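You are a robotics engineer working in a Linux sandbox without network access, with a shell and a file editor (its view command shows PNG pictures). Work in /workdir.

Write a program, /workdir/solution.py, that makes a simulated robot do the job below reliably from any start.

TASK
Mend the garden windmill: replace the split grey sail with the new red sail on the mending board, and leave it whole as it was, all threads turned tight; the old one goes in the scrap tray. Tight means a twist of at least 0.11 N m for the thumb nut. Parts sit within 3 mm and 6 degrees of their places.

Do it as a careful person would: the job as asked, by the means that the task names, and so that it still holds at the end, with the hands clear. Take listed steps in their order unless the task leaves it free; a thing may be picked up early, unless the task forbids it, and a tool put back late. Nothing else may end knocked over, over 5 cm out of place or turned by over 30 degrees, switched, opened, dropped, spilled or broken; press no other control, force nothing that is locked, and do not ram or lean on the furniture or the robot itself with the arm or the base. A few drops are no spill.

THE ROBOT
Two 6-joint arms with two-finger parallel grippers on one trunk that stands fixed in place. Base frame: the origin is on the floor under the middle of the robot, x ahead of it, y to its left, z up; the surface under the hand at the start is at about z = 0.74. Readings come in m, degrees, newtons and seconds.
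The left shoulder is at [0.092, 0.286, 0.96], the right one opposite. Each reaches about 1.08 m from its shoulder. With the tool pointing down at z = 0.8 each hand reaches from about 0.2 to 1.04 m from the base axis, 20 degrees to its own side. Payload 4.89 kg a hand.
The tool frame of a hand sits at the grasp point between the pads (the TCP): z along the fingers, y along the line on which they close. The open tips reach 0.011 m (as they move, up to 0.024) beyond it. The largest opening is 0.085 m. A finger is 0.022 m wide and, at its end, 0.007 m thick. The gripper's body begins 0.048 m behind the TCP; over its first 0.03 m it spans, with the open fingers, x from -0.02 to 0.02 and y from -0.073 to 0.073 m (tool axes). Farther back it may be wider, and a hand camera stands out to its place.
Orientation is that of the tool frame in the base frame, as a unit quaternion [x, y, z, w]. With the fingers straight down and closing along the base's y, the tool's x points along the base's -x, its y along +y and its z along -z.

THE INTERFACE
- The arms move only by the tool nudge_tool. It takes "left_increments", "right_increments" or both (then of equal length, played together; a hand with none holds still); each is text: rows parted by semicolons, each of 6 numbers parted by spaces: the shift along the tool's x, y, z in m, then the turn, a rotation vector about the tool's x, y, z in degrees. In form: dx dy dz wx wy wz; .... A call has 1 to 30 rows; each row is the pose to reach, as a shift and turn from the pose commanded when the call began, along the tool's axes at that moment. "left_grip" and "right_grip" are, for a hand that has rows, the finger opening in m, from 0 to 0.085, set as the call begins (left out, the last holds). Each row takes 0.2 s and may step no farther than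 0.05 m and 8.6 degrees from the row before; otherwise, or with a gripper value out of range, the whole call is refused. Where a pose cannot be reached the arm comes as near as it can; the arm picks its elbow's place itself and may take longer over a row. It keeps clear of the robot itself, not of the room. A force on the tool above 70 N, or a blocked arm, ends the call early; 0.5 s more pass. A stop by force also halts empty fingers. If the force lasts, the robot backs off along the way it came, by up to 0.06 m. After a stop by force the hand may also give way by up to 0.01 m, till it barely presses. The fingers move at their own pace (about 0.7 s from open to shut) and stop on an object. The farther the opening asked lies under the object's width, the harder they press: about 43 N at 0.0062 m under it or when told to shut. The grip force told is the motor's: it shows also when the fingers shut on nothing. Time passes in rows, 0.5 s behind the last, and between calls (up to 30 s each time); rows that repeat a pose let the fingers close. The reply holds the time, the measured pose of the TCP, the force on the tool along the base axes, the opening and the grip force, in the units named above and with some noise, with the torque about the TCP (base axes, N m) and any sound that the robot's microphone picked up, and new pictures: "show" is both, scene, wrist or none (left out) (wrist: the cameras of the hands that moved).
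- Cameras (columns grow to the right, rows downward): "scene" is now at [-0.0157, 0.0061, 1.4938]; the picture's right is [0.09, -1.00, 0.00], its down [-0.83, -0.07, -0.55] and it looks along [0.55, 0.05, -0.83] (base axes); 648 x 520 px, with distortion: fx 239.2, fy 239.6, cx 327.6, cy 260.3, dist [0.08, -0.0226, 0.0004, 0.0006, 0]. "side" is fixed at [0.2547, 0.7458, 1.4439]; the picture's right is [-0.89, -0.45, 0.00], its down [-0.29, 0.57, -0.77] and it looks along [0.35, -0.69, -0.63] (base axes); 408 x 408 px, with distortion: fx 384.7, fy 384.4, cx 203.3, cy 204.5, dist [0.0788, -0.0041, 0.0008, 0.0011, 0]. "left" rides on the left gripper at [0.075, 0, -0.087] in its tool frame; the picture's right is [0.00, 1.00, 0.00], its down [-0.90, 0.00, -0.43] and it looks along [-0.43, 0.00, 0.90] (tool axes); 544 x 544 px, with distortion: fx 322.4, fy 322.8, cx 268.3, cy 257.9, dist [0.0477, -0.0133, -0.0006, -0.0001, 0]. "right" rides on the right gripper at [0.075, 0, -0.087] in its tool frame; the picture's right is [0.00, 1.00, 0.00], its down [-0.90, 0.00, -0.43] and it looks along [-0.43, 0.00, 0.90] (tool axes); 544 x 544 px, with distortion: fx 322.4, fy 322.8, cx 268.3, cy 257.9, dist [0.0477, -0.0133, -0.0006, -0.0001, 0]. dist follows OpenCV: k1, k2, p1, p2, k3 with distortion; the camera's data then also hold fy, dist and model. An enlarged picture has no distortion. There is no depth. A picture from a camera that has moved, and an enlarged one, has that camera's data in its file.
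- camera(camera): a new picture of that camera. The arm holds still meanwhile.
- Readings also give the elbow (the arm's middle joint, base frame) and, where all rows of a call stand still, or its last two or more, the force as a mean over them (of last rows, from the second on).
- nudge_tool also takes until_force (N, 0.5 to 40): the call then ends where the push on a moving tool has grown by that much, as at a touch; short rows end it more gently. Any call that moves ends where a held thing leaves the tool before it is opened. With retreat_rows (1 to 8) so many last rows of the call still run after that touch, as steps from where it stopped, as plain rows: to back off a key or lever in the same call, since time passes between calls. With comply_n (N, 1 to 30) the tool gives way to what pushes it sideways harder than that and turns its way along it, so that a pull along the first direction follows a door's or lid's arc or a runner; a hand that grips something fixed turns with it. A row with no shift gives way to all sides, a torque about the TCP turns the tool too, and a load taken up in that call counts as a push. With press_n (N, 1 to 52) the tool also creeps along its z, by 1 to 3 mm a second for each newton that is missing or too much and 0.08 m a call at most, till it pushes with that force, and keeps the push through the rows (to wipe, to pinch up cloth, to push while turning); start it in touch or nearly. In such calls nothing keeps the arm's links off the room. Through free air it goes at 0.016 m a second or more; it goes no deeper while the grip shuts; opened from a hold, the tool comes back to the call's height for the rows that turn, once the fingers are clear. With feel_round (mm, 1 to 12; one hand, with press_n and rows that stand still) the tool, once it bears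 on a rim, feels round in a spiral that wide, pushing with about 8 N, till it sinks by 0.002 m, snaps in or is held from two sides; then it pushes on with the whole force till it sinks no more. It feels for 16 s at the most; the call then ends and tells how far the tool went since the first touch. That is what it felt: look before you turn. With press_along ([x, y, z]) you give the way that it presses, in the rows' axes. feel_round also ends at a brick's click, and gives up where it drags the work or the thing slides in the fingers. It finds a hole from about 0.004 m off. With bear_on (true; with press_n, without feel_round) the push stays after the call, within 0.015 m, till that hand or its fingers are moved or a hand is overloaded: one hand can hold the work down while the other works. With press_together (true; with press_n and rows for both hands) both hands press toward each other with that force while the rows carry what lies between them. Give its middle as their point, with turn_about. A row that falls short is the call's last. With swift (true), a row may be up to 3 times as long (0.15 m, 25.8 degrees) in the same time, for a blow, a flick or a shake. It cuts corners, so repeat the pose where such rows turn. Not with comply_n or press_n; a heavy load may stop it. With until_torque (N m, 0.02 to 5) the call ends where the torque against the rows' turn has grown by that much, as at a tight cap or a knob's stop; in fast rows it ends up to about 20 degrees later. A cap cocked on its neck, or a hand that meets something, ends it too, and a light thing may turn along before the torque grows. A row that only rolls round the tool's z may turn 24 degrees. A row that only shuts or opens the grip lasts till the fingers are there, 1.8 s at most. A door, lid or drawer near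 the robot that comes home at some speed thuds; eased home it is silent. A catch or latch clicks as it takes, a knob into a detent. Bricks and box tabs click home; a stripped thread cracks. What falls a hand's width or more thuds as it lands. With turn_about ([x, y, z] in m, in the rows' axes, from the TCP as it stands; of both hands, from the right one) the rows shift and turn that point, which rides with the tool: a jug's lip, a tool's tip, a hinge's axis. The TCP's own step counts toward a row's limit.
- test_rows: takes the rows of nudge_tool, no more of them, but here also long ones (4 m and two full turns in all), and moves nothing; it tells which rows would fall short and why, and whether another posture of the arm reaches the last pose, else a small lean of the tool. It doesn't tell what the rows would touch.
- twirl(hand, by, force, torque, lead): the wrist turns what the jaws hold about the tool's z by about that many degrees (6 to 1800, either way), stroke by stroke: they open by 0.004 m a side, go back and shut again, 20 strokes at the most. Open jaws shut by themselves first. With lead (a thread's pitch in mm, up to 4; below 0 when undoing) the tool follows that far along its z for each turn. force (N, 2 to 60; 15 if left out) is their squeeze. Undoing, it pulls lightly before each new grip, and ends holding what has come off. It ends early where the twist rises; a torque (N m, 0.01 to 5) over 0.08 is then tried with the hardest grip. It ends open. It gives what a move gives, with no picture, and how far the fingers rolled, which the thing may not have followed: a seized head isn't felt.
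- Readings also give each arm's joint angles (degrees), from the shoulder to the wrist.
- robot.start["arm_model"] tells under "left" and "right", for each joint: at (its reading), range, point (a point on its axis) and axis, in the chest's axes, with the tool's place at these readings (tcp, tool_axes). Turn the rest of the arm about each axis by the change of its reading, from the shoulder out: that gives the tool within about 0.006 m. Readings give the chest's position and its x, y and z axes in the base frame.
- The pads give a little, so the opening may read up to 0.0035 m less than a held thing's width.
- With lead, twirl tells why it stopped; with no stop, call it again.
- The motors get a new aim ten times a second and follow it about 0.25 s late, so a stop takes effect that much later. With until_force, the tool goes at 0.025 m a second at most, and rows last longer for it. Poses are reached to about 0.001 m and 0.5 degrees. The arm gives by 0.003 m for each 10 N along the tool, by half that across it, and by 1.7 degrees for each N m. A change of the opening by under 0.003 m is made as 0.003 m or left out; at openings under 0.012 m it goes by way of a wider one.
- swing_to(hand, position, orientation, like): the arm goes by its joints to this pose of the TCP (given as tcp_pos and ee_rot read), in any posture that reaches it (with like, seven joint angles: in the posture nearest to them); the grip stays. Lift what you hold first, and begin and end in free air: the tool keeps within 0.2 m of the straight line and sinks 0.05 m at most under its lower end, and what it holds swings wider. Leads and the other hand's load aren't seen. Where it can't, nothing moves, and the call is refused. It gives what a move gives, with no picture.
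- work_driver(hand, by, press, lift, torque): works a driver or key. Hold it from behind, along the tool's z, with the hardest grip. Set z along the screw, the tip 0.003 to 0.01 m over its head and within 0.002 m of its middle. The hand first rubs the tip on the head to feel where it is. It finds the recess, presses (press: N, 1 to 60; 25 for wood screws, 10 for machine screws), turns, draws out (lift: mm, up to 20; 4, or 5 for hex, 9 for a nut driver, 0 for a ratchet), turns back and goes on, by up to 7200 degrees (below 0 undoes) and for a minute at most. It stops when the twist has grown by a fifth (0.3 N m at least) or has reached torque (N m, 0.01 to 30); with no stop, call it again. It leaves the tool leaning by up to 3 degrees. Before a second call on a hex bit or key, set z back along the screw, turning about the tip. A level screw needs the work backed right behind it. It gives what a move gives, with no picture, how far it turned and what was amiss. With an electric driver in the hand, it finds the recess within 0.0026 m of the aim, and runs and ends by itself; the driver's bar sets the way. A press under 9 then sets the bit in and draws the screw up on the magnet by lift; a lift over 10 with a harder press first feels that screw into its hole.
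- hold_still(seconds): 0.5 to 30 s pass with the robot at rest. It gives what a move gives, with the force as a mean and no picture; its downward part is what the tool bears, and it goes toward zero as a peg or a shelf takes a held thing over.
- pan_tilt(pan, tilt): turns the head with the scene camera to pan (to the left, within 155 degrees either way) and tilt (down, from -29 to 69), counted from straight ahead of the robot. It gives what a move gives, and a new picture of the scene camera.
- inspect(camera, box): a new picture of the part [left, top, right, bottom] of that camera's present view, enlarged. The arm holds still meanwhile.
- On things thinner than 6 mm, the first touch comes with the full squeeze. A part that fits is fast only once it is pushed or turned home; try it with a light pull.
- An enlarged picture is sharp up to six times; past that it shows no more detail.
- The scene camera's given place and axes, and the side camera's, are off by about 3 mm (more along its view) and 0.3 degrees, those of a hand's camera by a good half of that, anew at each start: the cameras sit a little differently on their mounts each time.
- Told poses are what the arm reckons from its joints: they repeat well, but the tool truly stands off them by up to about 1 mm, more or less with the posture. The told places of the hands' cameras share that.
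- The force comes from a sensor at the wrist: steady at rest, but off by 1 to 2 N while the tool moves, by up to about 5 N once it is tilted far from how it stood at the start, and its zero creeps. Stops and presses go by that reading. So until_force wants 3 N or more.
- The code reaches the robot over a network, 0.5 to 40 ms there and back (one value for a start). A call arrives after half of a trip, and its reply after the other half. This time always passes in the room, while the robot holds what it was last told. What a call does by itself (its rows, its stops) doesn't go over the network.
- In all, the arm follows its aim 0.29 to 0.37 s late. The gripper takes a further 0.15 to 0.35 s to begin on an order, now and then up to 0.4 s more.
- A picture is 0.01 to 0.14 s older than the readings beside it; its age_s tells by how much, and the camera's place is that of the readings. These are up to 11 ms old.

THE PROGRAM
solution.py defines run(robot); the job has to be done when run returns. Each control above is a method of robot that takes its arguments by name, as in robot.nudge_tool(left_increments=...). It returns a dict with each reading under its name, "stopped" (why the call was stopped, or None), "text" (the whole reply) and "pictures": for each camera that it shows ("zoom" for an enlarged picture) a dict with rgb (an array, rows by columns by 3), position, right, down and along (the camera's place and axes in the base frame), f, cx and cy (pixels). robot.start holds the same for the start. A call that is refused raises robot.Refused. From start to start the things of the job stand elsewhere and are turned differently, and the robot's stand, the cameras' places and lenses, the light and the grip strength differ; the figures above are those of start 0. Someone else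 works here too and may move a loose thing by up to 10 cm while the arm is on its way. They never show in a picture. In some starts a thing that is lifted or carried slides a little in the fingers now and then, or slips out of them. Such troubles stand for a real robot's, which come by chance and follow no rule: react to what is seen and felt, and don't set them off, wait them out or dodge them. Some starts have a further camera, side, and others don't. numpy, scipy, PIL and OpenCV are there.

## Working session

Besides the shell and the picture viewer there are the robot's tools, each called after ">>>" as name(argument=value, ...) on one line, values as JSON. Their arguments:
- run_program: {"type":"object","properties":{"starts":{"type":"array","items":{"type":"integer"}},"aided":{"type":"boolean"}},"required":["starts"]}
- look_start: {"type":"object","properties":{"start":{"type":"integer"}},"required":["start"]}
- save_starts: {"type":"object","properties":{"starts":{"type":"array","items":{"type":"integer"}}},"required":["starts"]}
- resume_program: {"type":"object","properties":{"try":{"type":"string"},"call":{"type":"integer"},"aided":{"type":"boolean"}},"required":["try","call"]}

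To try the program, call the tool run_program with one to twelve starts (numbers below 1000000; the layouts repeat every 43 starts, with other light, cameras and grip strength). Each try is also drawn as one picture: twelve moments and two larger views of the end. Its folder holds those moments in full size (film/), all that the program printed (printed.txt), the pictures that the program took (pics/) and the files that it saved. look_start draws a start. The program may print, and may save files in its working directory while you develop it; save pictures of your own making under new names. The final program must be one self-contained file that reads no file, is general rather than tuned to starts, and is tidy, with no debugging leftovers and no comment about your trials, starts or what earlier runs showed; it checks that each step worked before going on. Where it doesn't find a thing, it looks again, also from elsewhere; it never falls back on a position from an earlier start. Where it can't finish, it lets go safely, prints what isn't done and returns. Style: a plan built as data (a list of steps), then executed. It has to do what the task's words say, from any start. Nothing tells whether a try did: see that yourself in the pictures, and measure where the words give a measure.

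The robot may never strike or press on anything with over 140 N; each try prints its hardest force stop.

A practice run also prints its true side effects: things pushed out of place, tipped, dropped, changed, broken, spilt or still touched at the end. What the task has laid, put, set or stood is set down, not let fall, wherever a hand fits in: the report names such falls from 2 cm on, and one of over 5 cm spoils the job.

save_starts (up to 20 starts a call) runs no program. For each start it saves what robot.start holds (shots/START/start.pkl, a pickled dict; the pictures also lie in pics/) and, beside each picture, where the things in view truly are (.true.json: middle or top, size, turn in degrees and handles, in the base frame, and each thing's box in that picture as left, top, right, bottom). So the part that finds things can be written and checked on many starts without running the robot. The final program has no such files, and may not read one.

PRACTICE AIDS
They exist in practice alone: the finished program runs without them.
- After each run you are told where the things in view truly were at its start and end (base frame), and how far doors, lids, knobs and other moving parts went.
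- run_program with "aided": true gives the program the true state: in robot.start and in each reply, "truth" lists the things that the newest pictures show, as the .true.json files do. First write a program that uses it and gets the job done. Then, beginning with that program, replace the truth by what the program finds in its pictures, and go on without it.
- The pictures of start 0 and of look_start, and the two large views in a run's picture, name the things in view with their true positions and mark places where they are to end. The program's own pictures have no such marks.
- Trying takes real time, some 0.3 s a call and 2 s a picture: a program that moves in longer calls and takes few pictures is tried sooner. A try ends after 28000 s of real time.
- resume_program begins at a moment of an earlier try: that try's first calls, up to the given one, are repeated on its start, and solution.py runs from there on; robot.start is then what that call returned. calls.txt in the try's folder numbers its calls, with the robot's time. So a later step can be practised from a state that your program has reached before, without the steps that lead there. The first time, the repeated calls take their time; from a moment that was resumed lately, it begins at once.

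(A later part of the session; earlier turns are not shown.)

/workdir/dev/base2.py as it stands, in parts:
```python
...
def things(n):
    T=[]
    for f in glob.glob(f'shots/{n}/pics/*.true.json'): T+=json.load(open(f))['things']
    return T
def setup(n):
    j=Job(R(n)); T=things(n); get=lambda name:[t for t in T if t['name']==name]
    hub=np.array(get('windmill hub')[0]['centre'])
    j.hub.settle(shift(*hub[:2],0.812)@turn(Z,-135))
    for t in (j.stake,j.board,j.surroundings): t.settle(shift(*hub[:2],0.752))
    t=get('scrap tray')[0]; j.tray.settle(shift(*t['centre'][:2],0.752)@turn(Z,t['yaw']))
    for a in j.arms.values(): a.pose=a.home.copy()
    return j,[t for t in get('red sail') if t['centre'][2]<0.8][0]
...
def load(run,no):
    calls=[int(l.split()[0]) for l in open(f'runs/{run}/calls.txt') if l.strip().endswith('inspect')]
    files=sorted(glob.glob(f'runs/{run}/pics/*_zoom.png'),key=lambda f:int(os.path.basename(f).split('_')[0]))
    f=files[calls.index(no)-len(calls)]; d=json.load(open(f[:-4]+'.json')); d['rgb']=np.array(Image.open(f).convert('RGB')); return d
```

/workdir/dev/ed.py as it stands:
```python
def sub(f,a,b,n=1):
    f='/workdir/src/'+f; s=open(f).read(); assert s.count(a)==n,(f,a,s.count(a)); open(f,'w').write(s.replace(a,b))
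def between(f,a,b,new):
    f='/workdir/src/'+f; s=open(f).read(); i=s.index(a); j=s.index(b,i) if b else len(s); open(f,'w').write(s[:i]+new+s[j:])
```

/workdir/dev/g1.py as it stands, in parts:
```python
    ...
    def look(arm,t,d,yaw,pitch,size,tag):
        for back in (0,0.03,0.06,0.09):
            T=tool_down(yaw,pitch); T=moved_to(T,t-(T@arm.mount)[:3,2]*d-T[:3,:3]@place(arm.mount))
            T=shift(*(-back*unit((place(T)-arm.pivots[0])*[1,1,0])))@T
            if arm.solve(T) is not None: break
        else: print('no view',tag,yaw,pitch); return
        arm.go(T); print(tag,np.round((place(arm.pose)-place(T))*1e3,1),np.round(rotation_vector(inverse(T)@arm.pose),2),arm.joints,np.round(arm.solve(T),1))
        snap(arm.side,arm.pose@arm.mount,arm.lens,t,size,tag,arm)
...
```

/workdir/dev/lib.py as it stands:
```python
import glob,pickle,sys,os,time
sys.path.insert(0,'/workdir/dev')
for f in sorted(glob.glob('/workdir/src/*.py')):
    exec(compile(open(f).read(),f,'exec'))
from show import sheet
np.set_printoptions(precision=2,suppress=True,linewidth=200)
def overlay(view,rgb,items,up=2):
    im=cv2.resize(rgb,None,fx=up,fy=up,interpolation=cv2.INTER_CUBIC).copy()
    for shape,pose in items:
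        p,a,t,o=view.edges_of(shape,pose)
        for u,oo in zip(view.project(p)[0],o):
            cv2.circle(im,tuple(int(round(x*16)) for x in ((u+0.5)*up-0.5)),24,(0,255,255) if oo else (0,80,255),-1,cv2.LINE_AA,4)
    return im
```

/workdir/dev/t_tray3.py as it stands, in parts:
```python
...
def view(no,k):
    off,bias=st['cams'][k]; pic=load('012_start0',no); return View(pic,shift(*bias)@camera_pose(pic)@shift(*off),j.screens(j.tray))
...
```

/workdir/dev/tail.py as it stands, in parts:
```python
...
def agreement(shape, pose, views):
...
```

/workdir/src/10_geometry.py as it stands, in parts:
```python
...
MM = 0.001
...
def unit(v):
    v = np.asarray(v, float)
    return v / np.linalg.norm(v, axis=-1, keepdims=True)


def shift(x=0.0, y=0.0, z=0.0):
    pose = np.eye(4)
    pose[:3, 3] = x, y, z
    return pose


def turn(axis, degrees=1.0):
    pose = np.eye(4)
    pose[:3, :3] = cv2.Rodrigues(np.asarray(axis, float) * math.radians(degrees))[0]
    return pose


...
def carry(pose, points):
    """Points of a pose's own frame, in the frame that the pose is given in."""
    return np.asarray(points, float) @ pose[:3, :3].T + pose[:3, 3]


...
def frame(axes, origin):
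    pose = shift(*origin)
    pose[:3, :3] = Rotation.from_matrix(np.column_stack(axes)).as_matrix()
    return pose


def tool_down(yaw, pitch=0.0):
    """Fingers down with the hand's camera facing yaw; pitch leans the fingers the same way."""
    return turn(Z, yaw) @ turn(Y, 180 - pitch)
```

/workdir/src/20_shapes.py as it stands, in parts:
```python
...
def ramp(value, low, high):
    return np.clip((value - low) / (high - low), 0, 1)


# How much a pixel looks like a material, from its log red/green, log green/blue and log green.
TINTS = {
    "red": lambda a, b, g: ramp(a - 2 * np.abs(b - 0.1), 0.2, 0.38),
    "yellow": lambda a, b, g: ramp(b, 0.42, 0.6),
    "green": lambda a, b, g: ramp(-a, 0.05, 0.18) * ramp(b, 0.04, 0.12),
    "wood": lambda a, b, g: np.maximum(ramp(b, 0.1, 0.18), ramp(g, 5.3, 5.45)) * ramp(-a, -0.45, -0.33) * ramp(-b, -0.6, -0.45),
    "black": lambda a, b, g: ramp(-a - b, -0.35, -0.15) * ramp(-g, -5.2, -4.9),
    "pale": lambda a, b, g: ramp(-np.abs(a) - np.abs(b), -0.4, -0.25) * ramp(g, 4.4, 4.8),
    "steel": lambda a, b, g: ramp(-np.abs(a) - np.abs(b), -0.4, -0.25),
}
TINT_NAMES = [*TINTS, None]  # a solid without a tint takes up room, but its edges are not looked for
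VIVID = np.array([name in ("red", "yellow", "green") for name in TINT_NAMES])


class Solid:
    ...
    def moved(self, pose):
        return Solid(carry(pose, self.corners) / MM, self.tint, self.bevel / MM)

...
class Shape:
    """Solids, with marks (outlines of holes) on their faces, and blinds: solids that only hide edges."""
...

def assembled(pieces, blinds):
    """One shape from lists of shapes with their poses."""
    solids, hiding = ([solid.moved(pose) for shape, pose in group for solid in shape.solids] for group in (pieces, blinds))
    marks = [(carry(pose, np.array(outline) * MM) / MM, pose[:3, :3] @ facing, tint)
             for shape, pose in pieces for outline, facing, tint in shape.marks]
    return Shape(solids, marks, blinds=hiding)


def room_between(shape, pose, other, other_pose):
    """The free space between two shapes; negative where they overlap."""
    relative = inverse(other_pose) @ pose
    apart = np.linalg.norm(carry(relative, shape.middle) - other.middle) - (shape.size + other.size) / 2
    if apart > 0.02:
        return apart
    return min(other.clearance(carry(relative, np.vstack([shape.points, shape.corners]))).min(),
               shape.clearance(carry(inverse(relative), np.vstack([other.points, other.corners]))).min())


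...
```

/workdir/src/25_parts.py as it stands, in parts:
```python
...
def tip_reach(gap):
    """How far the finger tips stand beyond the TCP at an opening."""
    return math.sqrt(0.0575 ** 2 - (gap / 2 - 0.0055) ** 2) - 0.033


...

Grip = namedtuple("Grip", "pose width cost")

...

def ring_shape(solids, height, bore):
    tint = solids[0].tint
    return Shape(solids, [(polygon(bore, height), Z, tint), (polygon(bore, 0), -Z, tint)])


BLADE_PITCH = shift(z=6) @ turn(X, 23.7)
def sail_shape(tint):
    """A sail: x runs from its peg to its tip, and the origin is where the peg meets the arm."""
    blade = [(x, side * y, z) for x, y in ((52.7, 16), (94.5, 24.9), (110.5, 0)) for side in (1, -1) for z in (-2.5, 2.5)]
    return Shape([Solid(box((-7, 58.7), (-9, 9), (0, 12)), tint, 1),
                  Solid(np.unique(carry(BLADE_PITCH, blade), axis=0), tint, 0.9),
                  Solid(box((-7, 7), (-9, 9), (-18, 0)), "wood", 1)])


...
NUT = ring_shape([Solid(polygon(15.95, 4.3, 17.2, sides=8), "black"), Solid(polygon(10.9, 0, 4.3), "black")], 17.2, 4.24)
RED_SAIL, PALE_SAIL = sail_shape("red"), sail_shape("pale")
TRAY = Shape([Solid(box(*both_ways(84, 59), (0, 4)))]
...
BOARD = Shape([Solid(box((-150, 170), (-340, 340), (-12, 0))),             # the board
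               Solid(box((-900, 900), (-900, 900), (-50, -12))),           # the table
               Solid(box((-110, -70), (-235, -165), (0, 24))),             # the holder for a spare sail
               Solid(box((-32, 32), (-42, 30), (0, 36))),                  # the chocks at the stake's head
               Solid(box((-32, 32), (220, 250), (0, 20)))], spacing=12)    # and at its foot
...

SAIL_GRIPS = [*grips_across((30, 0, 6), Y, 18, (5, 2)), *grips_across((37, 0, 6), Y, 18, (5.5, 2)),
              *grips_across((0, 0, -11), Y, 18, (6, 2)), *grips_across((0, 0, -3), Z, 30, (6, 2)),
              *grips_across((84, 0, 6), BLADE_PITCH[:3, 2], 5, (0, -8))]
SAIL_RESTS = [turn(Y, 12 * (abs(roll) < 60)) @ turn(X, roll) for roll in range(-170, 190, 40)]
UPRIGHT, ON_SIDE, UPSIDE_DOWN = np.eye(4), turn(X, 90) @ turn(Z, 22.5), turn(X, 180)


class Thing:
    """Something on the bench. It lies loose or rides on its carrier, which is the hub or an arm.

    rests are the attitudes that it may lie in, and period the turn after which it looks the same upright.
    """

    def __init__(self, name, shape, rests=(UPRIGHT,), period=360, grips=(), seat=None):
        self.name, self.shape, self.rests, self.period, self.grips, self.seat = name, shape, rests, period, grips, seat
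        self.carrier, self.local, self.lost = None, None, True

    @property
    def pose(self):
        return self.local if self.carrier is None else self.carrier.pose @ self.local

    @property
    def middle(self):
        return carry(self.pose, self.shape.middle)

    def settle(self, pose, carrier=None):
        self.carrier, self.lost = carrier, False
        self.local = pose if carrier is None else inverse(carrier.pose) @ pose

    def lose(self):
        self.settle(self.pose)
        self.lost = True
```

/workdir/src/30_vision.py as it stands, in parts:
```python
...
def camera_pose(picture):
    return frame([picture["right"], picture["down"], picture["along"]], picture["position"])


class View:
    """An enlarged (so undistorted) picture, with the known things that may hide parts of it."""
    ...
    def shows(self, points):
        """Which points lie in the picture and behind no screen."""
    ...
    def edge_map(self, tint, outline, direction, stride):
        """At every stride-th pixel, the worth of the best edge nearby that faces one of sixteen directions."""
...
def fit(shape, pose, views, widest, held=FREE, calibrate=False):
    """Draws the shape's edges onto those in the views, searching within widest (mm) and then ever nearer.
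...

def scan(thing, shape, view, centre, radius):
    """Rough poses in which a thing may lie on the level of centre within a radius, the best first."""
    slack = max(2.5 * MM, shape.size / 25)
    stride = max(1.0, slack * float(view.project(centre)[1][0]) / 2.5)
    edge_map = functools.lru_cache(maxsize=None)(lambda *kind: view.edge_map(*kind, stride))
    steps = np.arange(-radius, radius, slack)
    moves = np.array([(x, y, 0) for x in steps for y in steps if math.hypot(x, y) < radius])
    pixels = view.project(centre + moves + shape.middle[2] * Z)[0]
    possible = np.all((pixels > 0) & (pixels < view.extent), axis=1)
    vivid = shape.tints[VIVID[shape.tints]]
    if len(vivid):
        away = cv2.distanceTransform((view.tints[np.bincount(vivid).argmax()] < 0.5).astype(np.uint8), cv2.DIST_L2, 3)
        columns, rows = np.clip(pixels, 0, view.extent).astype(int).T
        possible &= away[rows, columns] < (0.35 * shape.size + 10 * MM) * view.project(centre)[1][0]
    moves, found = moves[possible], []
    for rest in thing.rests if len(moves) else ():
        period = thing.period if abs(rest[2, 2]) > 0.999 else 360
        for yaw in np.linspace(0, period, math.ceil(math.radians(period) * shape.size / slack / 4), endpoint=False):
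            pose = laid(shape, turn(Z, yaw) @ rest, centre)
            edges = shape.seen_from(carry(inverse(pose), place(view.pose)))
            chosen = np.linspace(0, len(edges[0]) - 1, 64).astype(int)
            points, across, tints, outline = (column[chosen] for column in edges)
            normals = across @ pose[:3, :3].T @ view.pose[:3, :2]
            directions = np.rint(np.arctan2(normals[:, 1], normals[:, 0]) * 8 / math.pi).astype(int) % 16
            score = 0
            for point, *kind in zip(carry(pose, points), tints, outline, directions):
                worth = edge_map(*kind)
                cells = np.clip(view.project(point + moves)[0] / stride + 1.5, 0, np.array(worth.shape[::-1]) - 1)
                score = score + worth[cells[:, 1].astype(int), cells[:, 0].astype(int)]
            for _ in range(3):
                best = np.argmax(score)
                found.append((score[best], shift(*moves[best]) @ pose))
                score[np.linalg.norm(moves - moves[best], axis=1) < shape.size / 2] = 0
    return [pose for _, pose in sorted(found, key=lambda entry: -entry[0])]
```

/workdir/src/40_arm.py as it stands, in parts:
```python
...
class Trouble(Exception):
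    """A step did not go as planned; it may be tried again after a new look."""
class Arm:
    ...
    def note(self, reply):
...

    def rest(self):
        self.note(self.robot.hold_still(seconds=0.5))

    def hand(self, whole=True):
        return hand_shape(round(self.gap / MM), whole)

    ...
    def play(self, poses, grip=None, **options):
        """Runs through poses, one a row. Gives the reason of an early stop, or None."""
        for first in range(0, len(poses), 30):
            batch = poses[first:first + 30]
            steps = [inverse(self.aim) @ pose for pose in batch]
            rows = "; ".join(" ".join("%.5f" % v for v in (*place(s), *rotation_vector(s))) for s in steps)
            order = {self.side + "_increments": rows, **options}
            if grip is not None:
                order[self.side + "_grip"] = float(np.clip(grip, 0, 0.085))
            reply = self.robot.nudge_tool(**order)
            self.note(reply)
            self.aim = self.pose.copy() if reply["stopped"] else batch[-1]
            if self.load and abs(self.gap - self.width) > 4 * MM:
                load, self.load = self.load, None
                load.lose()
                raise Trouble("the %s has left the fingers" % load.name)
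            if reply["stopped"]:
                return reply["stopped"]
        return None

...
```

View /workdir/pics/m.png

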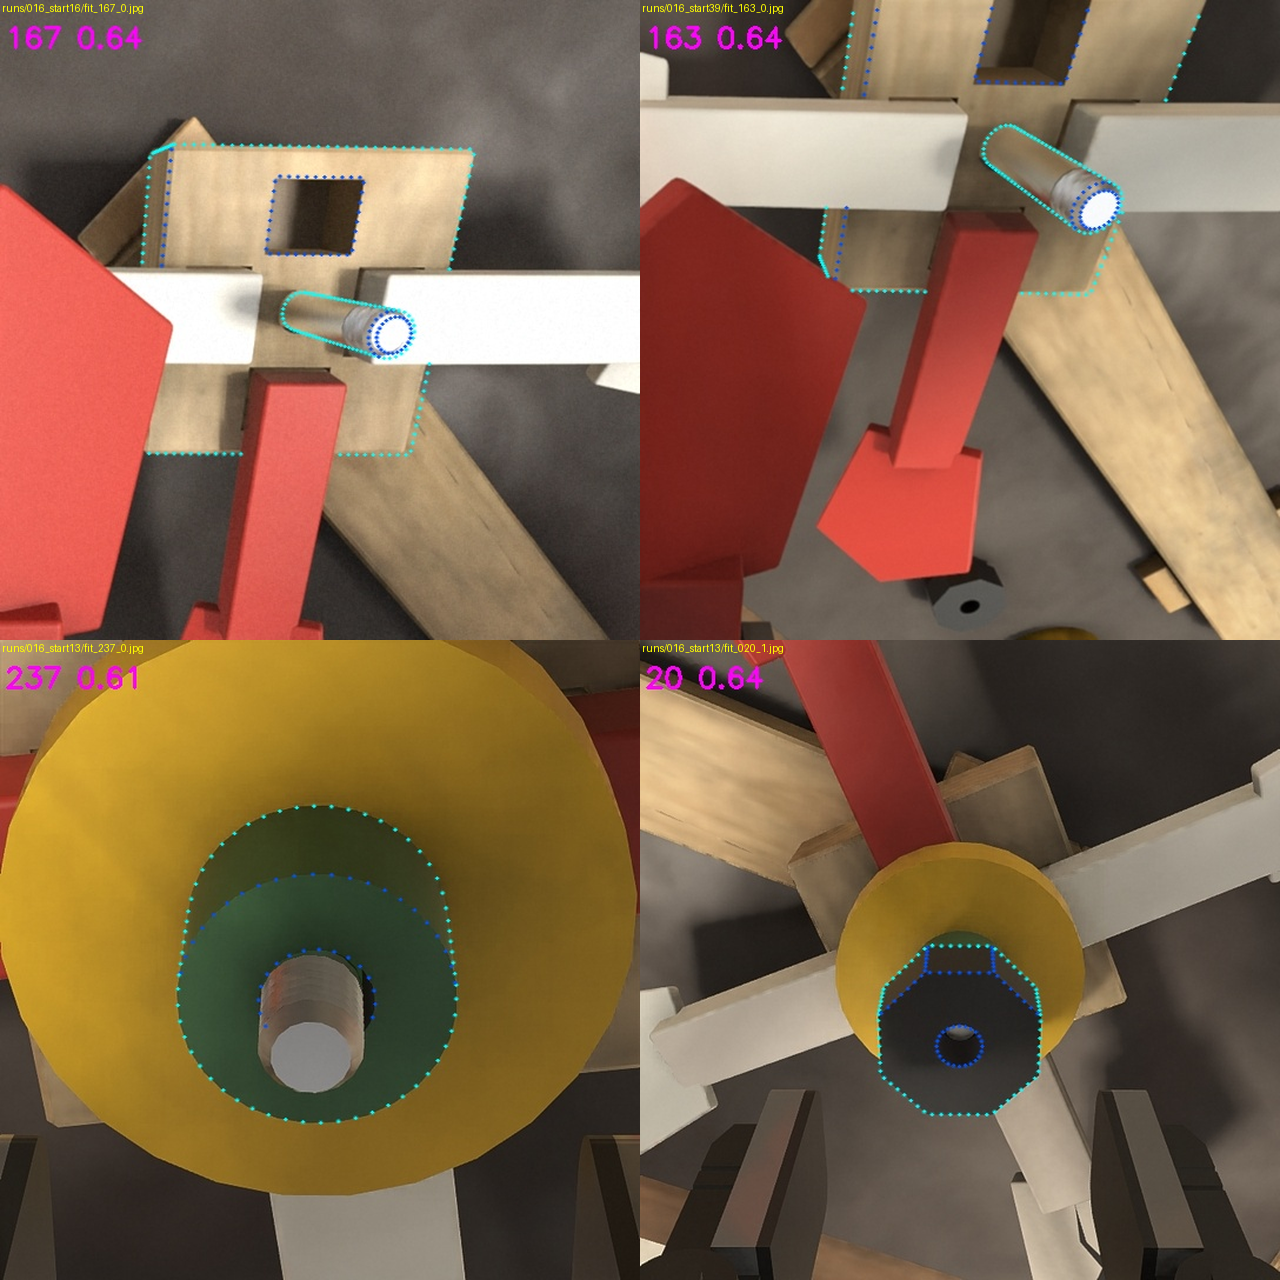

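```bash
cd /workdir && cat > dev/poses.py <<'E'
exec(open('dev/base2.py').read())
out={}
for n in range(43):
    j,red=setup(n); th=j.parts['new sail']; c=np.array(red['centre']); half=(red['foot_top_z'][1]-red['foot_top_z'][0])/2; tilt=red['tilt']
    views=[]
    for name,p in j.robot.start['pictures'].items():
        if name not in('scene','side','right'): continue
        K=np.array([[p['f'],0,p['cx']],[0,p.get('fy',p['f']),p['cy']],[0,0,1]]); K2=K.copy(); K2[1,1]=K2[0,0]; K2[:2]*=3
        m=cv2.initUndistortRectifyMap(K,np.array(p['dist'],float),None,K2,tuple(3*np.array(p['rgb'].shape[1::-1])),cv2.CV_32FC1)
        v=View(dict(rgb=cv2.remap(p['rgb'],*m,cv2.INTER_CUBIC),f=K2[0,0],cx=K2[0,2],cy=K2[1,2]),camera_pose(p),[(a.hand(),shift(*j.robot.start[a.side+'_tcp_pos'])@tool_down(0)) for a in j.arms.values()] if name!='right' else ())
        if v.shows(c[None])[0]: views.append(v)
    cand=[]
    for sp,sr in itertools.product((1,-1),repeat=2):
        best=None
        for pitch in np.arange(0,min(tilt,180-tilt,30)+0.01,0.25):
            roll=math.degrees(math.acos(np.clip(math.cos(math.radians(tilt))/math.cos(math.radians(pitch)),-1,1)))
            Rm=Rotation.from_euler('ZYX',(red['yaw'],sp*pitch,sr*roll),degrees=True).as_matrix()
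            e=abs(np.abs(Rm[2])@(np.array(red['size'])/2)-half)
            if best is None or e<best[0]: best=(e,Rm)
        P=np.eye(4); P[:3,:3]=best[1]; P[:3,3]=c-best[1]@RED_SAIL.middle
        room=room_between(RED_SAIL,P,BOARD,j.board.pose)*1e3
        ag=np.mean([agreement(RED_SAIL,fit(RED_SAIL,P,[v],6,held=[3,4,5]),[v]) for v in views]) if views else 0
        cand.append((ag-abs(room)/15,ag,room,P))
    s,ag,room,P=max(cand,key=lambda e:e[0]); P=shift(z=-room*1e-3)@P if abs(room)<2.5 else P; out[n]=P
    print(n,Rotation.from_matrix(P[:3,:3]).as_euler('ZYX',degrees=True).round().astype(int),'%.2f %.1f'%(ag,room),end=' | ')
pickle.dump(out,open('dev/poses.pkl','wb'))
E
time python3 dev/poses.py; nproc
```

```text
0 [-151   21   -3] 0.81 -4.0 | 1 [ 56  -1 -23] 0.66 -1.3 | 2 [-175   18  -13] 0.89 -0.9 | 3 [-177   13  -16] 0.70 -0.8 | 4 [124  12 -41] 0.63 -1.4 | 5 [-120   16  -28] 0.68 -0.9 | 6 [-39  -3  17] 0.69 -0.8 | 7 [129   9 -58] 0.84 -1.3 | 8 [-90   7  -3] 0.76 -0.6 | 9 [ 60   6 -27] 0.72 -0.5 | 10 [134  16 -29] 0.84 -1.3 | 11 [-86   9  -4] 0.82 -0.8 | 12 [-56  13 -16] 0.73 -0.8 | 13 [-110   -1  -90] 0.71 0.3 | 14 [-107   16  -28] 0.84 -0.9 | 15 [-84   7   3] 0.84 -1.4 | 16 [-90   0   0] 0.65 -11.0 | 17 [-90   0   0] 0.55 -11.0 | 18 [-162   12  -32] 0.74 -0.6 | 19 [-47  14 -11] 0.71 -1.2 | 20 [ 45  12 -32] 0.77 -0.6 | 21 [ -3  12 -25] 0.62 -0.6 | 22 [-33  13  -9] 0.80 -3.6 | 23 [-110   17  -21] 0.90 -1.4 | 24 [-30  12 -32] 0.79 -0.6 | 25 [ 78   5 -17] 0.83 0.2 | 26 [58  5 13] 0.75 -0.7 | 27 [-90   0   0] 0.66 -11.0 | 28 [-155   18  -13] 0.80 -0.9 | 29 [ 36   5 -17] 0.63 0.2 | 30 [-63  16 -15] 0.83 -0.1 | 31 [-43  18  -8] 0.85 -0.8 | 32 [-107   18   -8] 0.78 -0.8 | 33 [-76   6 -27] 0.74 -0.5 | 34 [-55   5 -17] 0.88 0.2 | 35 [-42  17  -7] 0.81 -0.4 | 36 [-172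   13  -23] 0.74 -1.6 | 37 [107  -1 -90] 0.92 0.3 | 38 [-55  -5   9] 0.62 -0.4 | 39 [-163    0  170] 0.81 -0.2 | 40 [6 0 0] 0.71 -0.1 | 41 [-30  12 -32] 0.62 -0.6 | 42 [124   9 -58] 0.74 -1.3 | 2
real	0m36.903s
user	0m37.098s
sys	0m2.691s
```

```bash
cd /workdir && cp -r src src_v016 && cat > /tmp/e1.py <<'E'
exec(open('/workdir/dev/ed.py').read())
# ---- tints
between('20_shapes.py','TINTS = {','TINT_NAMES =','''TINTS = {
    "red": lambda a, b, g: ramp(a - 2 * np.abs(b - 0.1), 0.2, 0.38),
    "yellow": lambda a, b, g: ramp(b, 0.42, 0.6),
    "green": lambda a, b, g: np.maximum(ramp(-a, 0.05, 0.18) * ramp(b, 0.04, 0.12),
                                        ramp(-a, -0.06, 0.02) * ramp(b, 0.3, 0.45) * ramp(-g, -4.8, -4.5)),
    "wood": lambda a, b, g: (np.maximum(ramp(b, 0.1, 0.18), ramp(g, 5.3, 5.45))
                             * ramp(-a, -0.45, -0.33) * ramp(-b, -0.6, -0.45)),
    "black": lambda a, b, g: ramp(-a - b, -0.35, -0.15) * ramp(-g, -5.2, -4.9),
    "pale": lambda a, b, g: ramp(-np.abs(a) - np.abs(b), -0.4, -0.25) * ramp(g, 4.4, 4.8),
    "grey": lambda a, b, g: ramp(-np.abs(a) - np.abs(b), -0.5, -0.35) * ramp(g, 3.7, 4.1),
    "steel": lambda a, b, g: ramp(-np.abs(a) - np.abs(b), -0.4, -0.25),
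}
''')
between('20_shapes.py','def assembled','def room_between','''def assembled(pieces, blinds):
    """One shape from lists of shapes with their poses."""
    def solids(group):
        return [solid.moved(pose) for shape, pose in group for solid in shape.solids]

    marks = [(carry(pose, np.array(outline) * MM) / MM, pose[:3, :3] @ facing, tint)
             for shape, pose in pieces for outline, facing, tint in shape.marks]
    return Shape(solids(pieces), marks, blinds=solids(blinds))


''')
# ---- grips
between('25_parts.py','Grip = namedtuple','def ring_shape','''# A grip is the tool's pose in a thing's frame. Its play is how much wider than the thing the fingers open.
Grip = namedtuple("Grip", "pose width play cost")
WIDE, NARROW = 12 * MM, 6 * MM


def grips_across(point, closing, width, depths, cost=0.0):
    """Grips whose fingers close on a point from all round; sizes in mm.

    The tips pass the point by one of the depths; the first is the best.
    """
    first = unit(np.cross(closing, X if abs(closing[0]) < 0.5 and abs(closing[2]) > 0.5 else Z))
    for across, angle, (rank, depth) in itertools.product((closing, -closing), range(0, 360, 15), enumerate(depths)):
        along = carry(turn(closing, angle), first)
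        origin = np.array(point) * MM + (depth * MM - tip_reach(width * MM)) * along
        pose = frame([np.cross(across, along), across, along], origin)
        yield Grip(pose, width * MM, WIDE, cost + 0.4 * rank)
        yield Grip(pose, width * MM, NARROW, cost + 0.4 * rank + 1.5)


def ring_grips(height, width, depths, step):
    return [grip for angle in np.arange(22.5, 202.5, step)
            for grip in grips_across((0, 0, height), carry(turn(Z, angle), X), width, depths)]


''')
sub('25_parts.py','RED_SAIL, PALE_SAIL = sail_shape("red"), sail_shape("pale")','RED_SAIL, WHITE_SAIL, GREY_SAIL = sail_shape("red"), sail_shape("pale"), sail_shape("grey")')
between('25_parts.py','SAIL_GRIPS = ','    @property','''SAIL_GRIPS = [*grips_across((30, 0, 6), Y, 18, (5, 2)), *grips_across((37, 0, 6), Y, 18, (5.5, 2)),
              *grips_across((22, 0, 6), Y, 18, (4, 2), 0.6), *grips_across((0, 0, -11), Y, 18, (6, 2)),
              *grips_across((0, 0, -3), Z, 30, (6, 2)), *grips_across((34, 0, 6), Z, 12, (5, 0), 0.6),
              *grips_across((84, 0, 6), BLADE_PITCH[:3, 2], 5, (0, -8))]

# Kinds of things. Looks are rough attitudes to search for, and rests those to lay a thing down in, the best first.
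# The period is the turn after which a thing looks the same upright.
Kind = namedtuple("Kind", "looks rests period grips")
UPRIGHT, ON_SIDE, UPSIDE_DOWN = np.eye(4), turn(X, 90) @ turn(Z, -22.5), turn(X, 180)
SIDES = [ON_SIDE @ turn(Z, spin) for spin in range(0, 360, 45)]
FIXTURE = Kind([UPRIGHT], [], 360, [])
SAIL = Kind([turn(Y, 12 * (abs(roll) < 60)) @ turn(X, roll) for roll in range(-170, 190, 40)],
            [[turn(Y, 7)], [turn(X, -90)], [turn(X, 170)], [turn(X, 90)]], 360, SAIL_GRIPS)
NUT_KIND = Kind([UPRIGHT, ON_SIDE, UPSIDE_DOWN], [[UPRIGHT], SIDES, [UPSIDE_DOWN]], 45,
                ring_grips(10.7, 29.6, (7, 3, 0), 45))
BEAD_KIND = Kind([UPRIGHT, ON_SIDE], [[UPRIGHT, UPSIDE_DOWN]], 15, ring_grips(7, 22, (4, 1, -2), 30))
DISC_KIND = Kind([UPRIGHT, ON_SIDE], [[UPRIGHT, UPSIDE_DOWN]], 15, ring_grips(6, 54, (3.5, 1, -3), 30))


class Thing:
    """Something on the bench. It lies loose or rides on its carrier, which is the hub or an arm.

    A part of the windmill has a seat, its pose in the hub's frame.
    """

    def __init__(self, name, shape, kind=FIXTURE, seat=None):
        self.name, self.shape, self.kind, self.seat = name, shape, kind, seat
        self.carrier, self.local, self.lost = None, None, True

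''')
sub('30_vision.py','''    for rest in thing.rests if len(moves) else ():
        period = thing.period if abs(rest[2, 2]) > 0.999 else 360''','''    for look in kind.looks if len(moves) else ():
        period = kind.period if abs(look[2, 2]) > 0.999 else 360''')
sub('30_vision.py','turn(Z, yaw) @ rest, centre','turn(Z, yaw) @ look, centre')
sub('30_vision.py','def scan(thing, shape,','def scan(kind, shape,')
sub('30_vision.py','lambda *kind: view.edge_map(*kind, stride)','lambda *sort: view.edge_map(*sort, stride)')
sub('30_vision.py','for point, *kind in zip','for point, *sort in zip')
sub('30_vision.py','edge_map(*kind)','edge_map(*sort)')
sub('30_vision.py','Rough poses in which a thing may lie','Rough poses in which a kind of thing may lie')
# ---- arm
sub('40_arm.py','''    def rest(self):
        self.note(self.robot.hold_still(seconds=0.5))
''','''    def mind_load(self):
        if self.load and abs(self.gap - self.width) > 4 * MM:
            load, self.load = self.load, None
            load.lose()
            raise Trouble("the %s has left the fingers" % load.name)

    def rest(self):
        self.note(self.robot.hold_still(seconds=0.5))
        self.mind_load()
''')
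sub('40_arm.py','''            if self.load and abs(self.gap - self.width) > 4 * MM:
                load, self.load = self.load, None
                load.lose()
                raise Trouble("the %s has left the fingers" % load.name)
            if reply''','''            self.mind_load()
            if reply''')
E
python3 /tmp/e1.py && grep -n "PLAY\|\.period\|\.grips\|PALE_SAIL\|\.rests" src/*.py | cut -c1-150
```

```text
src/30_vision.py:178:        period = kind.period if abs(look[2, 2]) > 0.999 else 360
src/50_bench.py:22:            "old sail": Thing("split grey sail", PALE_SAIL, SAIL_RESTS, 360, SAIL_GRIPS, sail_seat(0)),
src/50_bench.py:24:        others = [Thing("sail", shape) for shape in (PALE_SAIL, RED_SAIL, PALE_SAIL)]
src/50_bench.py:35:        sails = [] if with_sails else [rider for rider in riders if rider[0] in (RED_SAIL, PALE_SAIL)]
src/60_hands.py:5:PLAY, STANDOFF = 12 * MM, 45 * MM  # how much wider than a thing the fingers open, and from how far they come
src/60_hands.py:16:    return hand_shape(round((grip.width + PLAY) / MM))
src/60_hands.py:33:        upright = turn(Y, 7) if thing.grips is SAIL_GRIPS else UPRIGHT
src/60_hands.py:44:        if thing.grips is SAIL_GRIPS:
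src/60_hands.py:87:        for grip in sorted(thing.grips, key=lambda grip: grip.cost + (lean(pose @ grip.pose) / 25) ** 2):
src/60_hands.py:157:        arm.set_gap(arm.width + PLAY)
src/60_hands.py:166:        socketed = thing.grips is SAIL_GRIPS and angle_between(pose[:3, 2], Z) < 5.5
src/60_hands.py:180:        self.travel(arm, backed(thing.pose @ grip.pose), grip.width + PLAY)
src/60_hands.py:203:                self.travel(taker, backed(pose @ taking.pose, 0.07), taking.width + PLAY, alone=False)
src/60_hands.py:238:            if spot.fitted and thing.period < 360 and not down():
src/70_job.py:19:        level = [grip for grip in nut.grips if lean(grip.pose) < 1 and grip.cost == 0]
src/70_job.py:21:        self.travel(arm, backed(nut.pose @ best().pose), level[0].width + PLAY)
src/70_job.py:61:            arm.set_gap(grip.width + PLAY)
src/70_job.py:112:        thing.settle(self.hub.pose @ (sail_seat(0, SAIL_DROOP) if thing.grips is SAIL_GRIPS else thing.seat), self.hub)
src/70_job.py:116:        askew = np.linalg.norm(rotation_vector(off)) if thing.period == 360 else angle_between(off[:3, 2] * np.sign(off[2, 2]), Z)
src/70_job.py:117:        moved = carry(off, thing.shape.middle) - thing.shape.middle if thing.period < 360 else place(off)
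src/70_job.py:148:            arm.set_gap(grip.width + PLAY)
src/70_job.py:165:                arm.set_gap(max(arm.gap, arm.width) + PLAY / 2)
```

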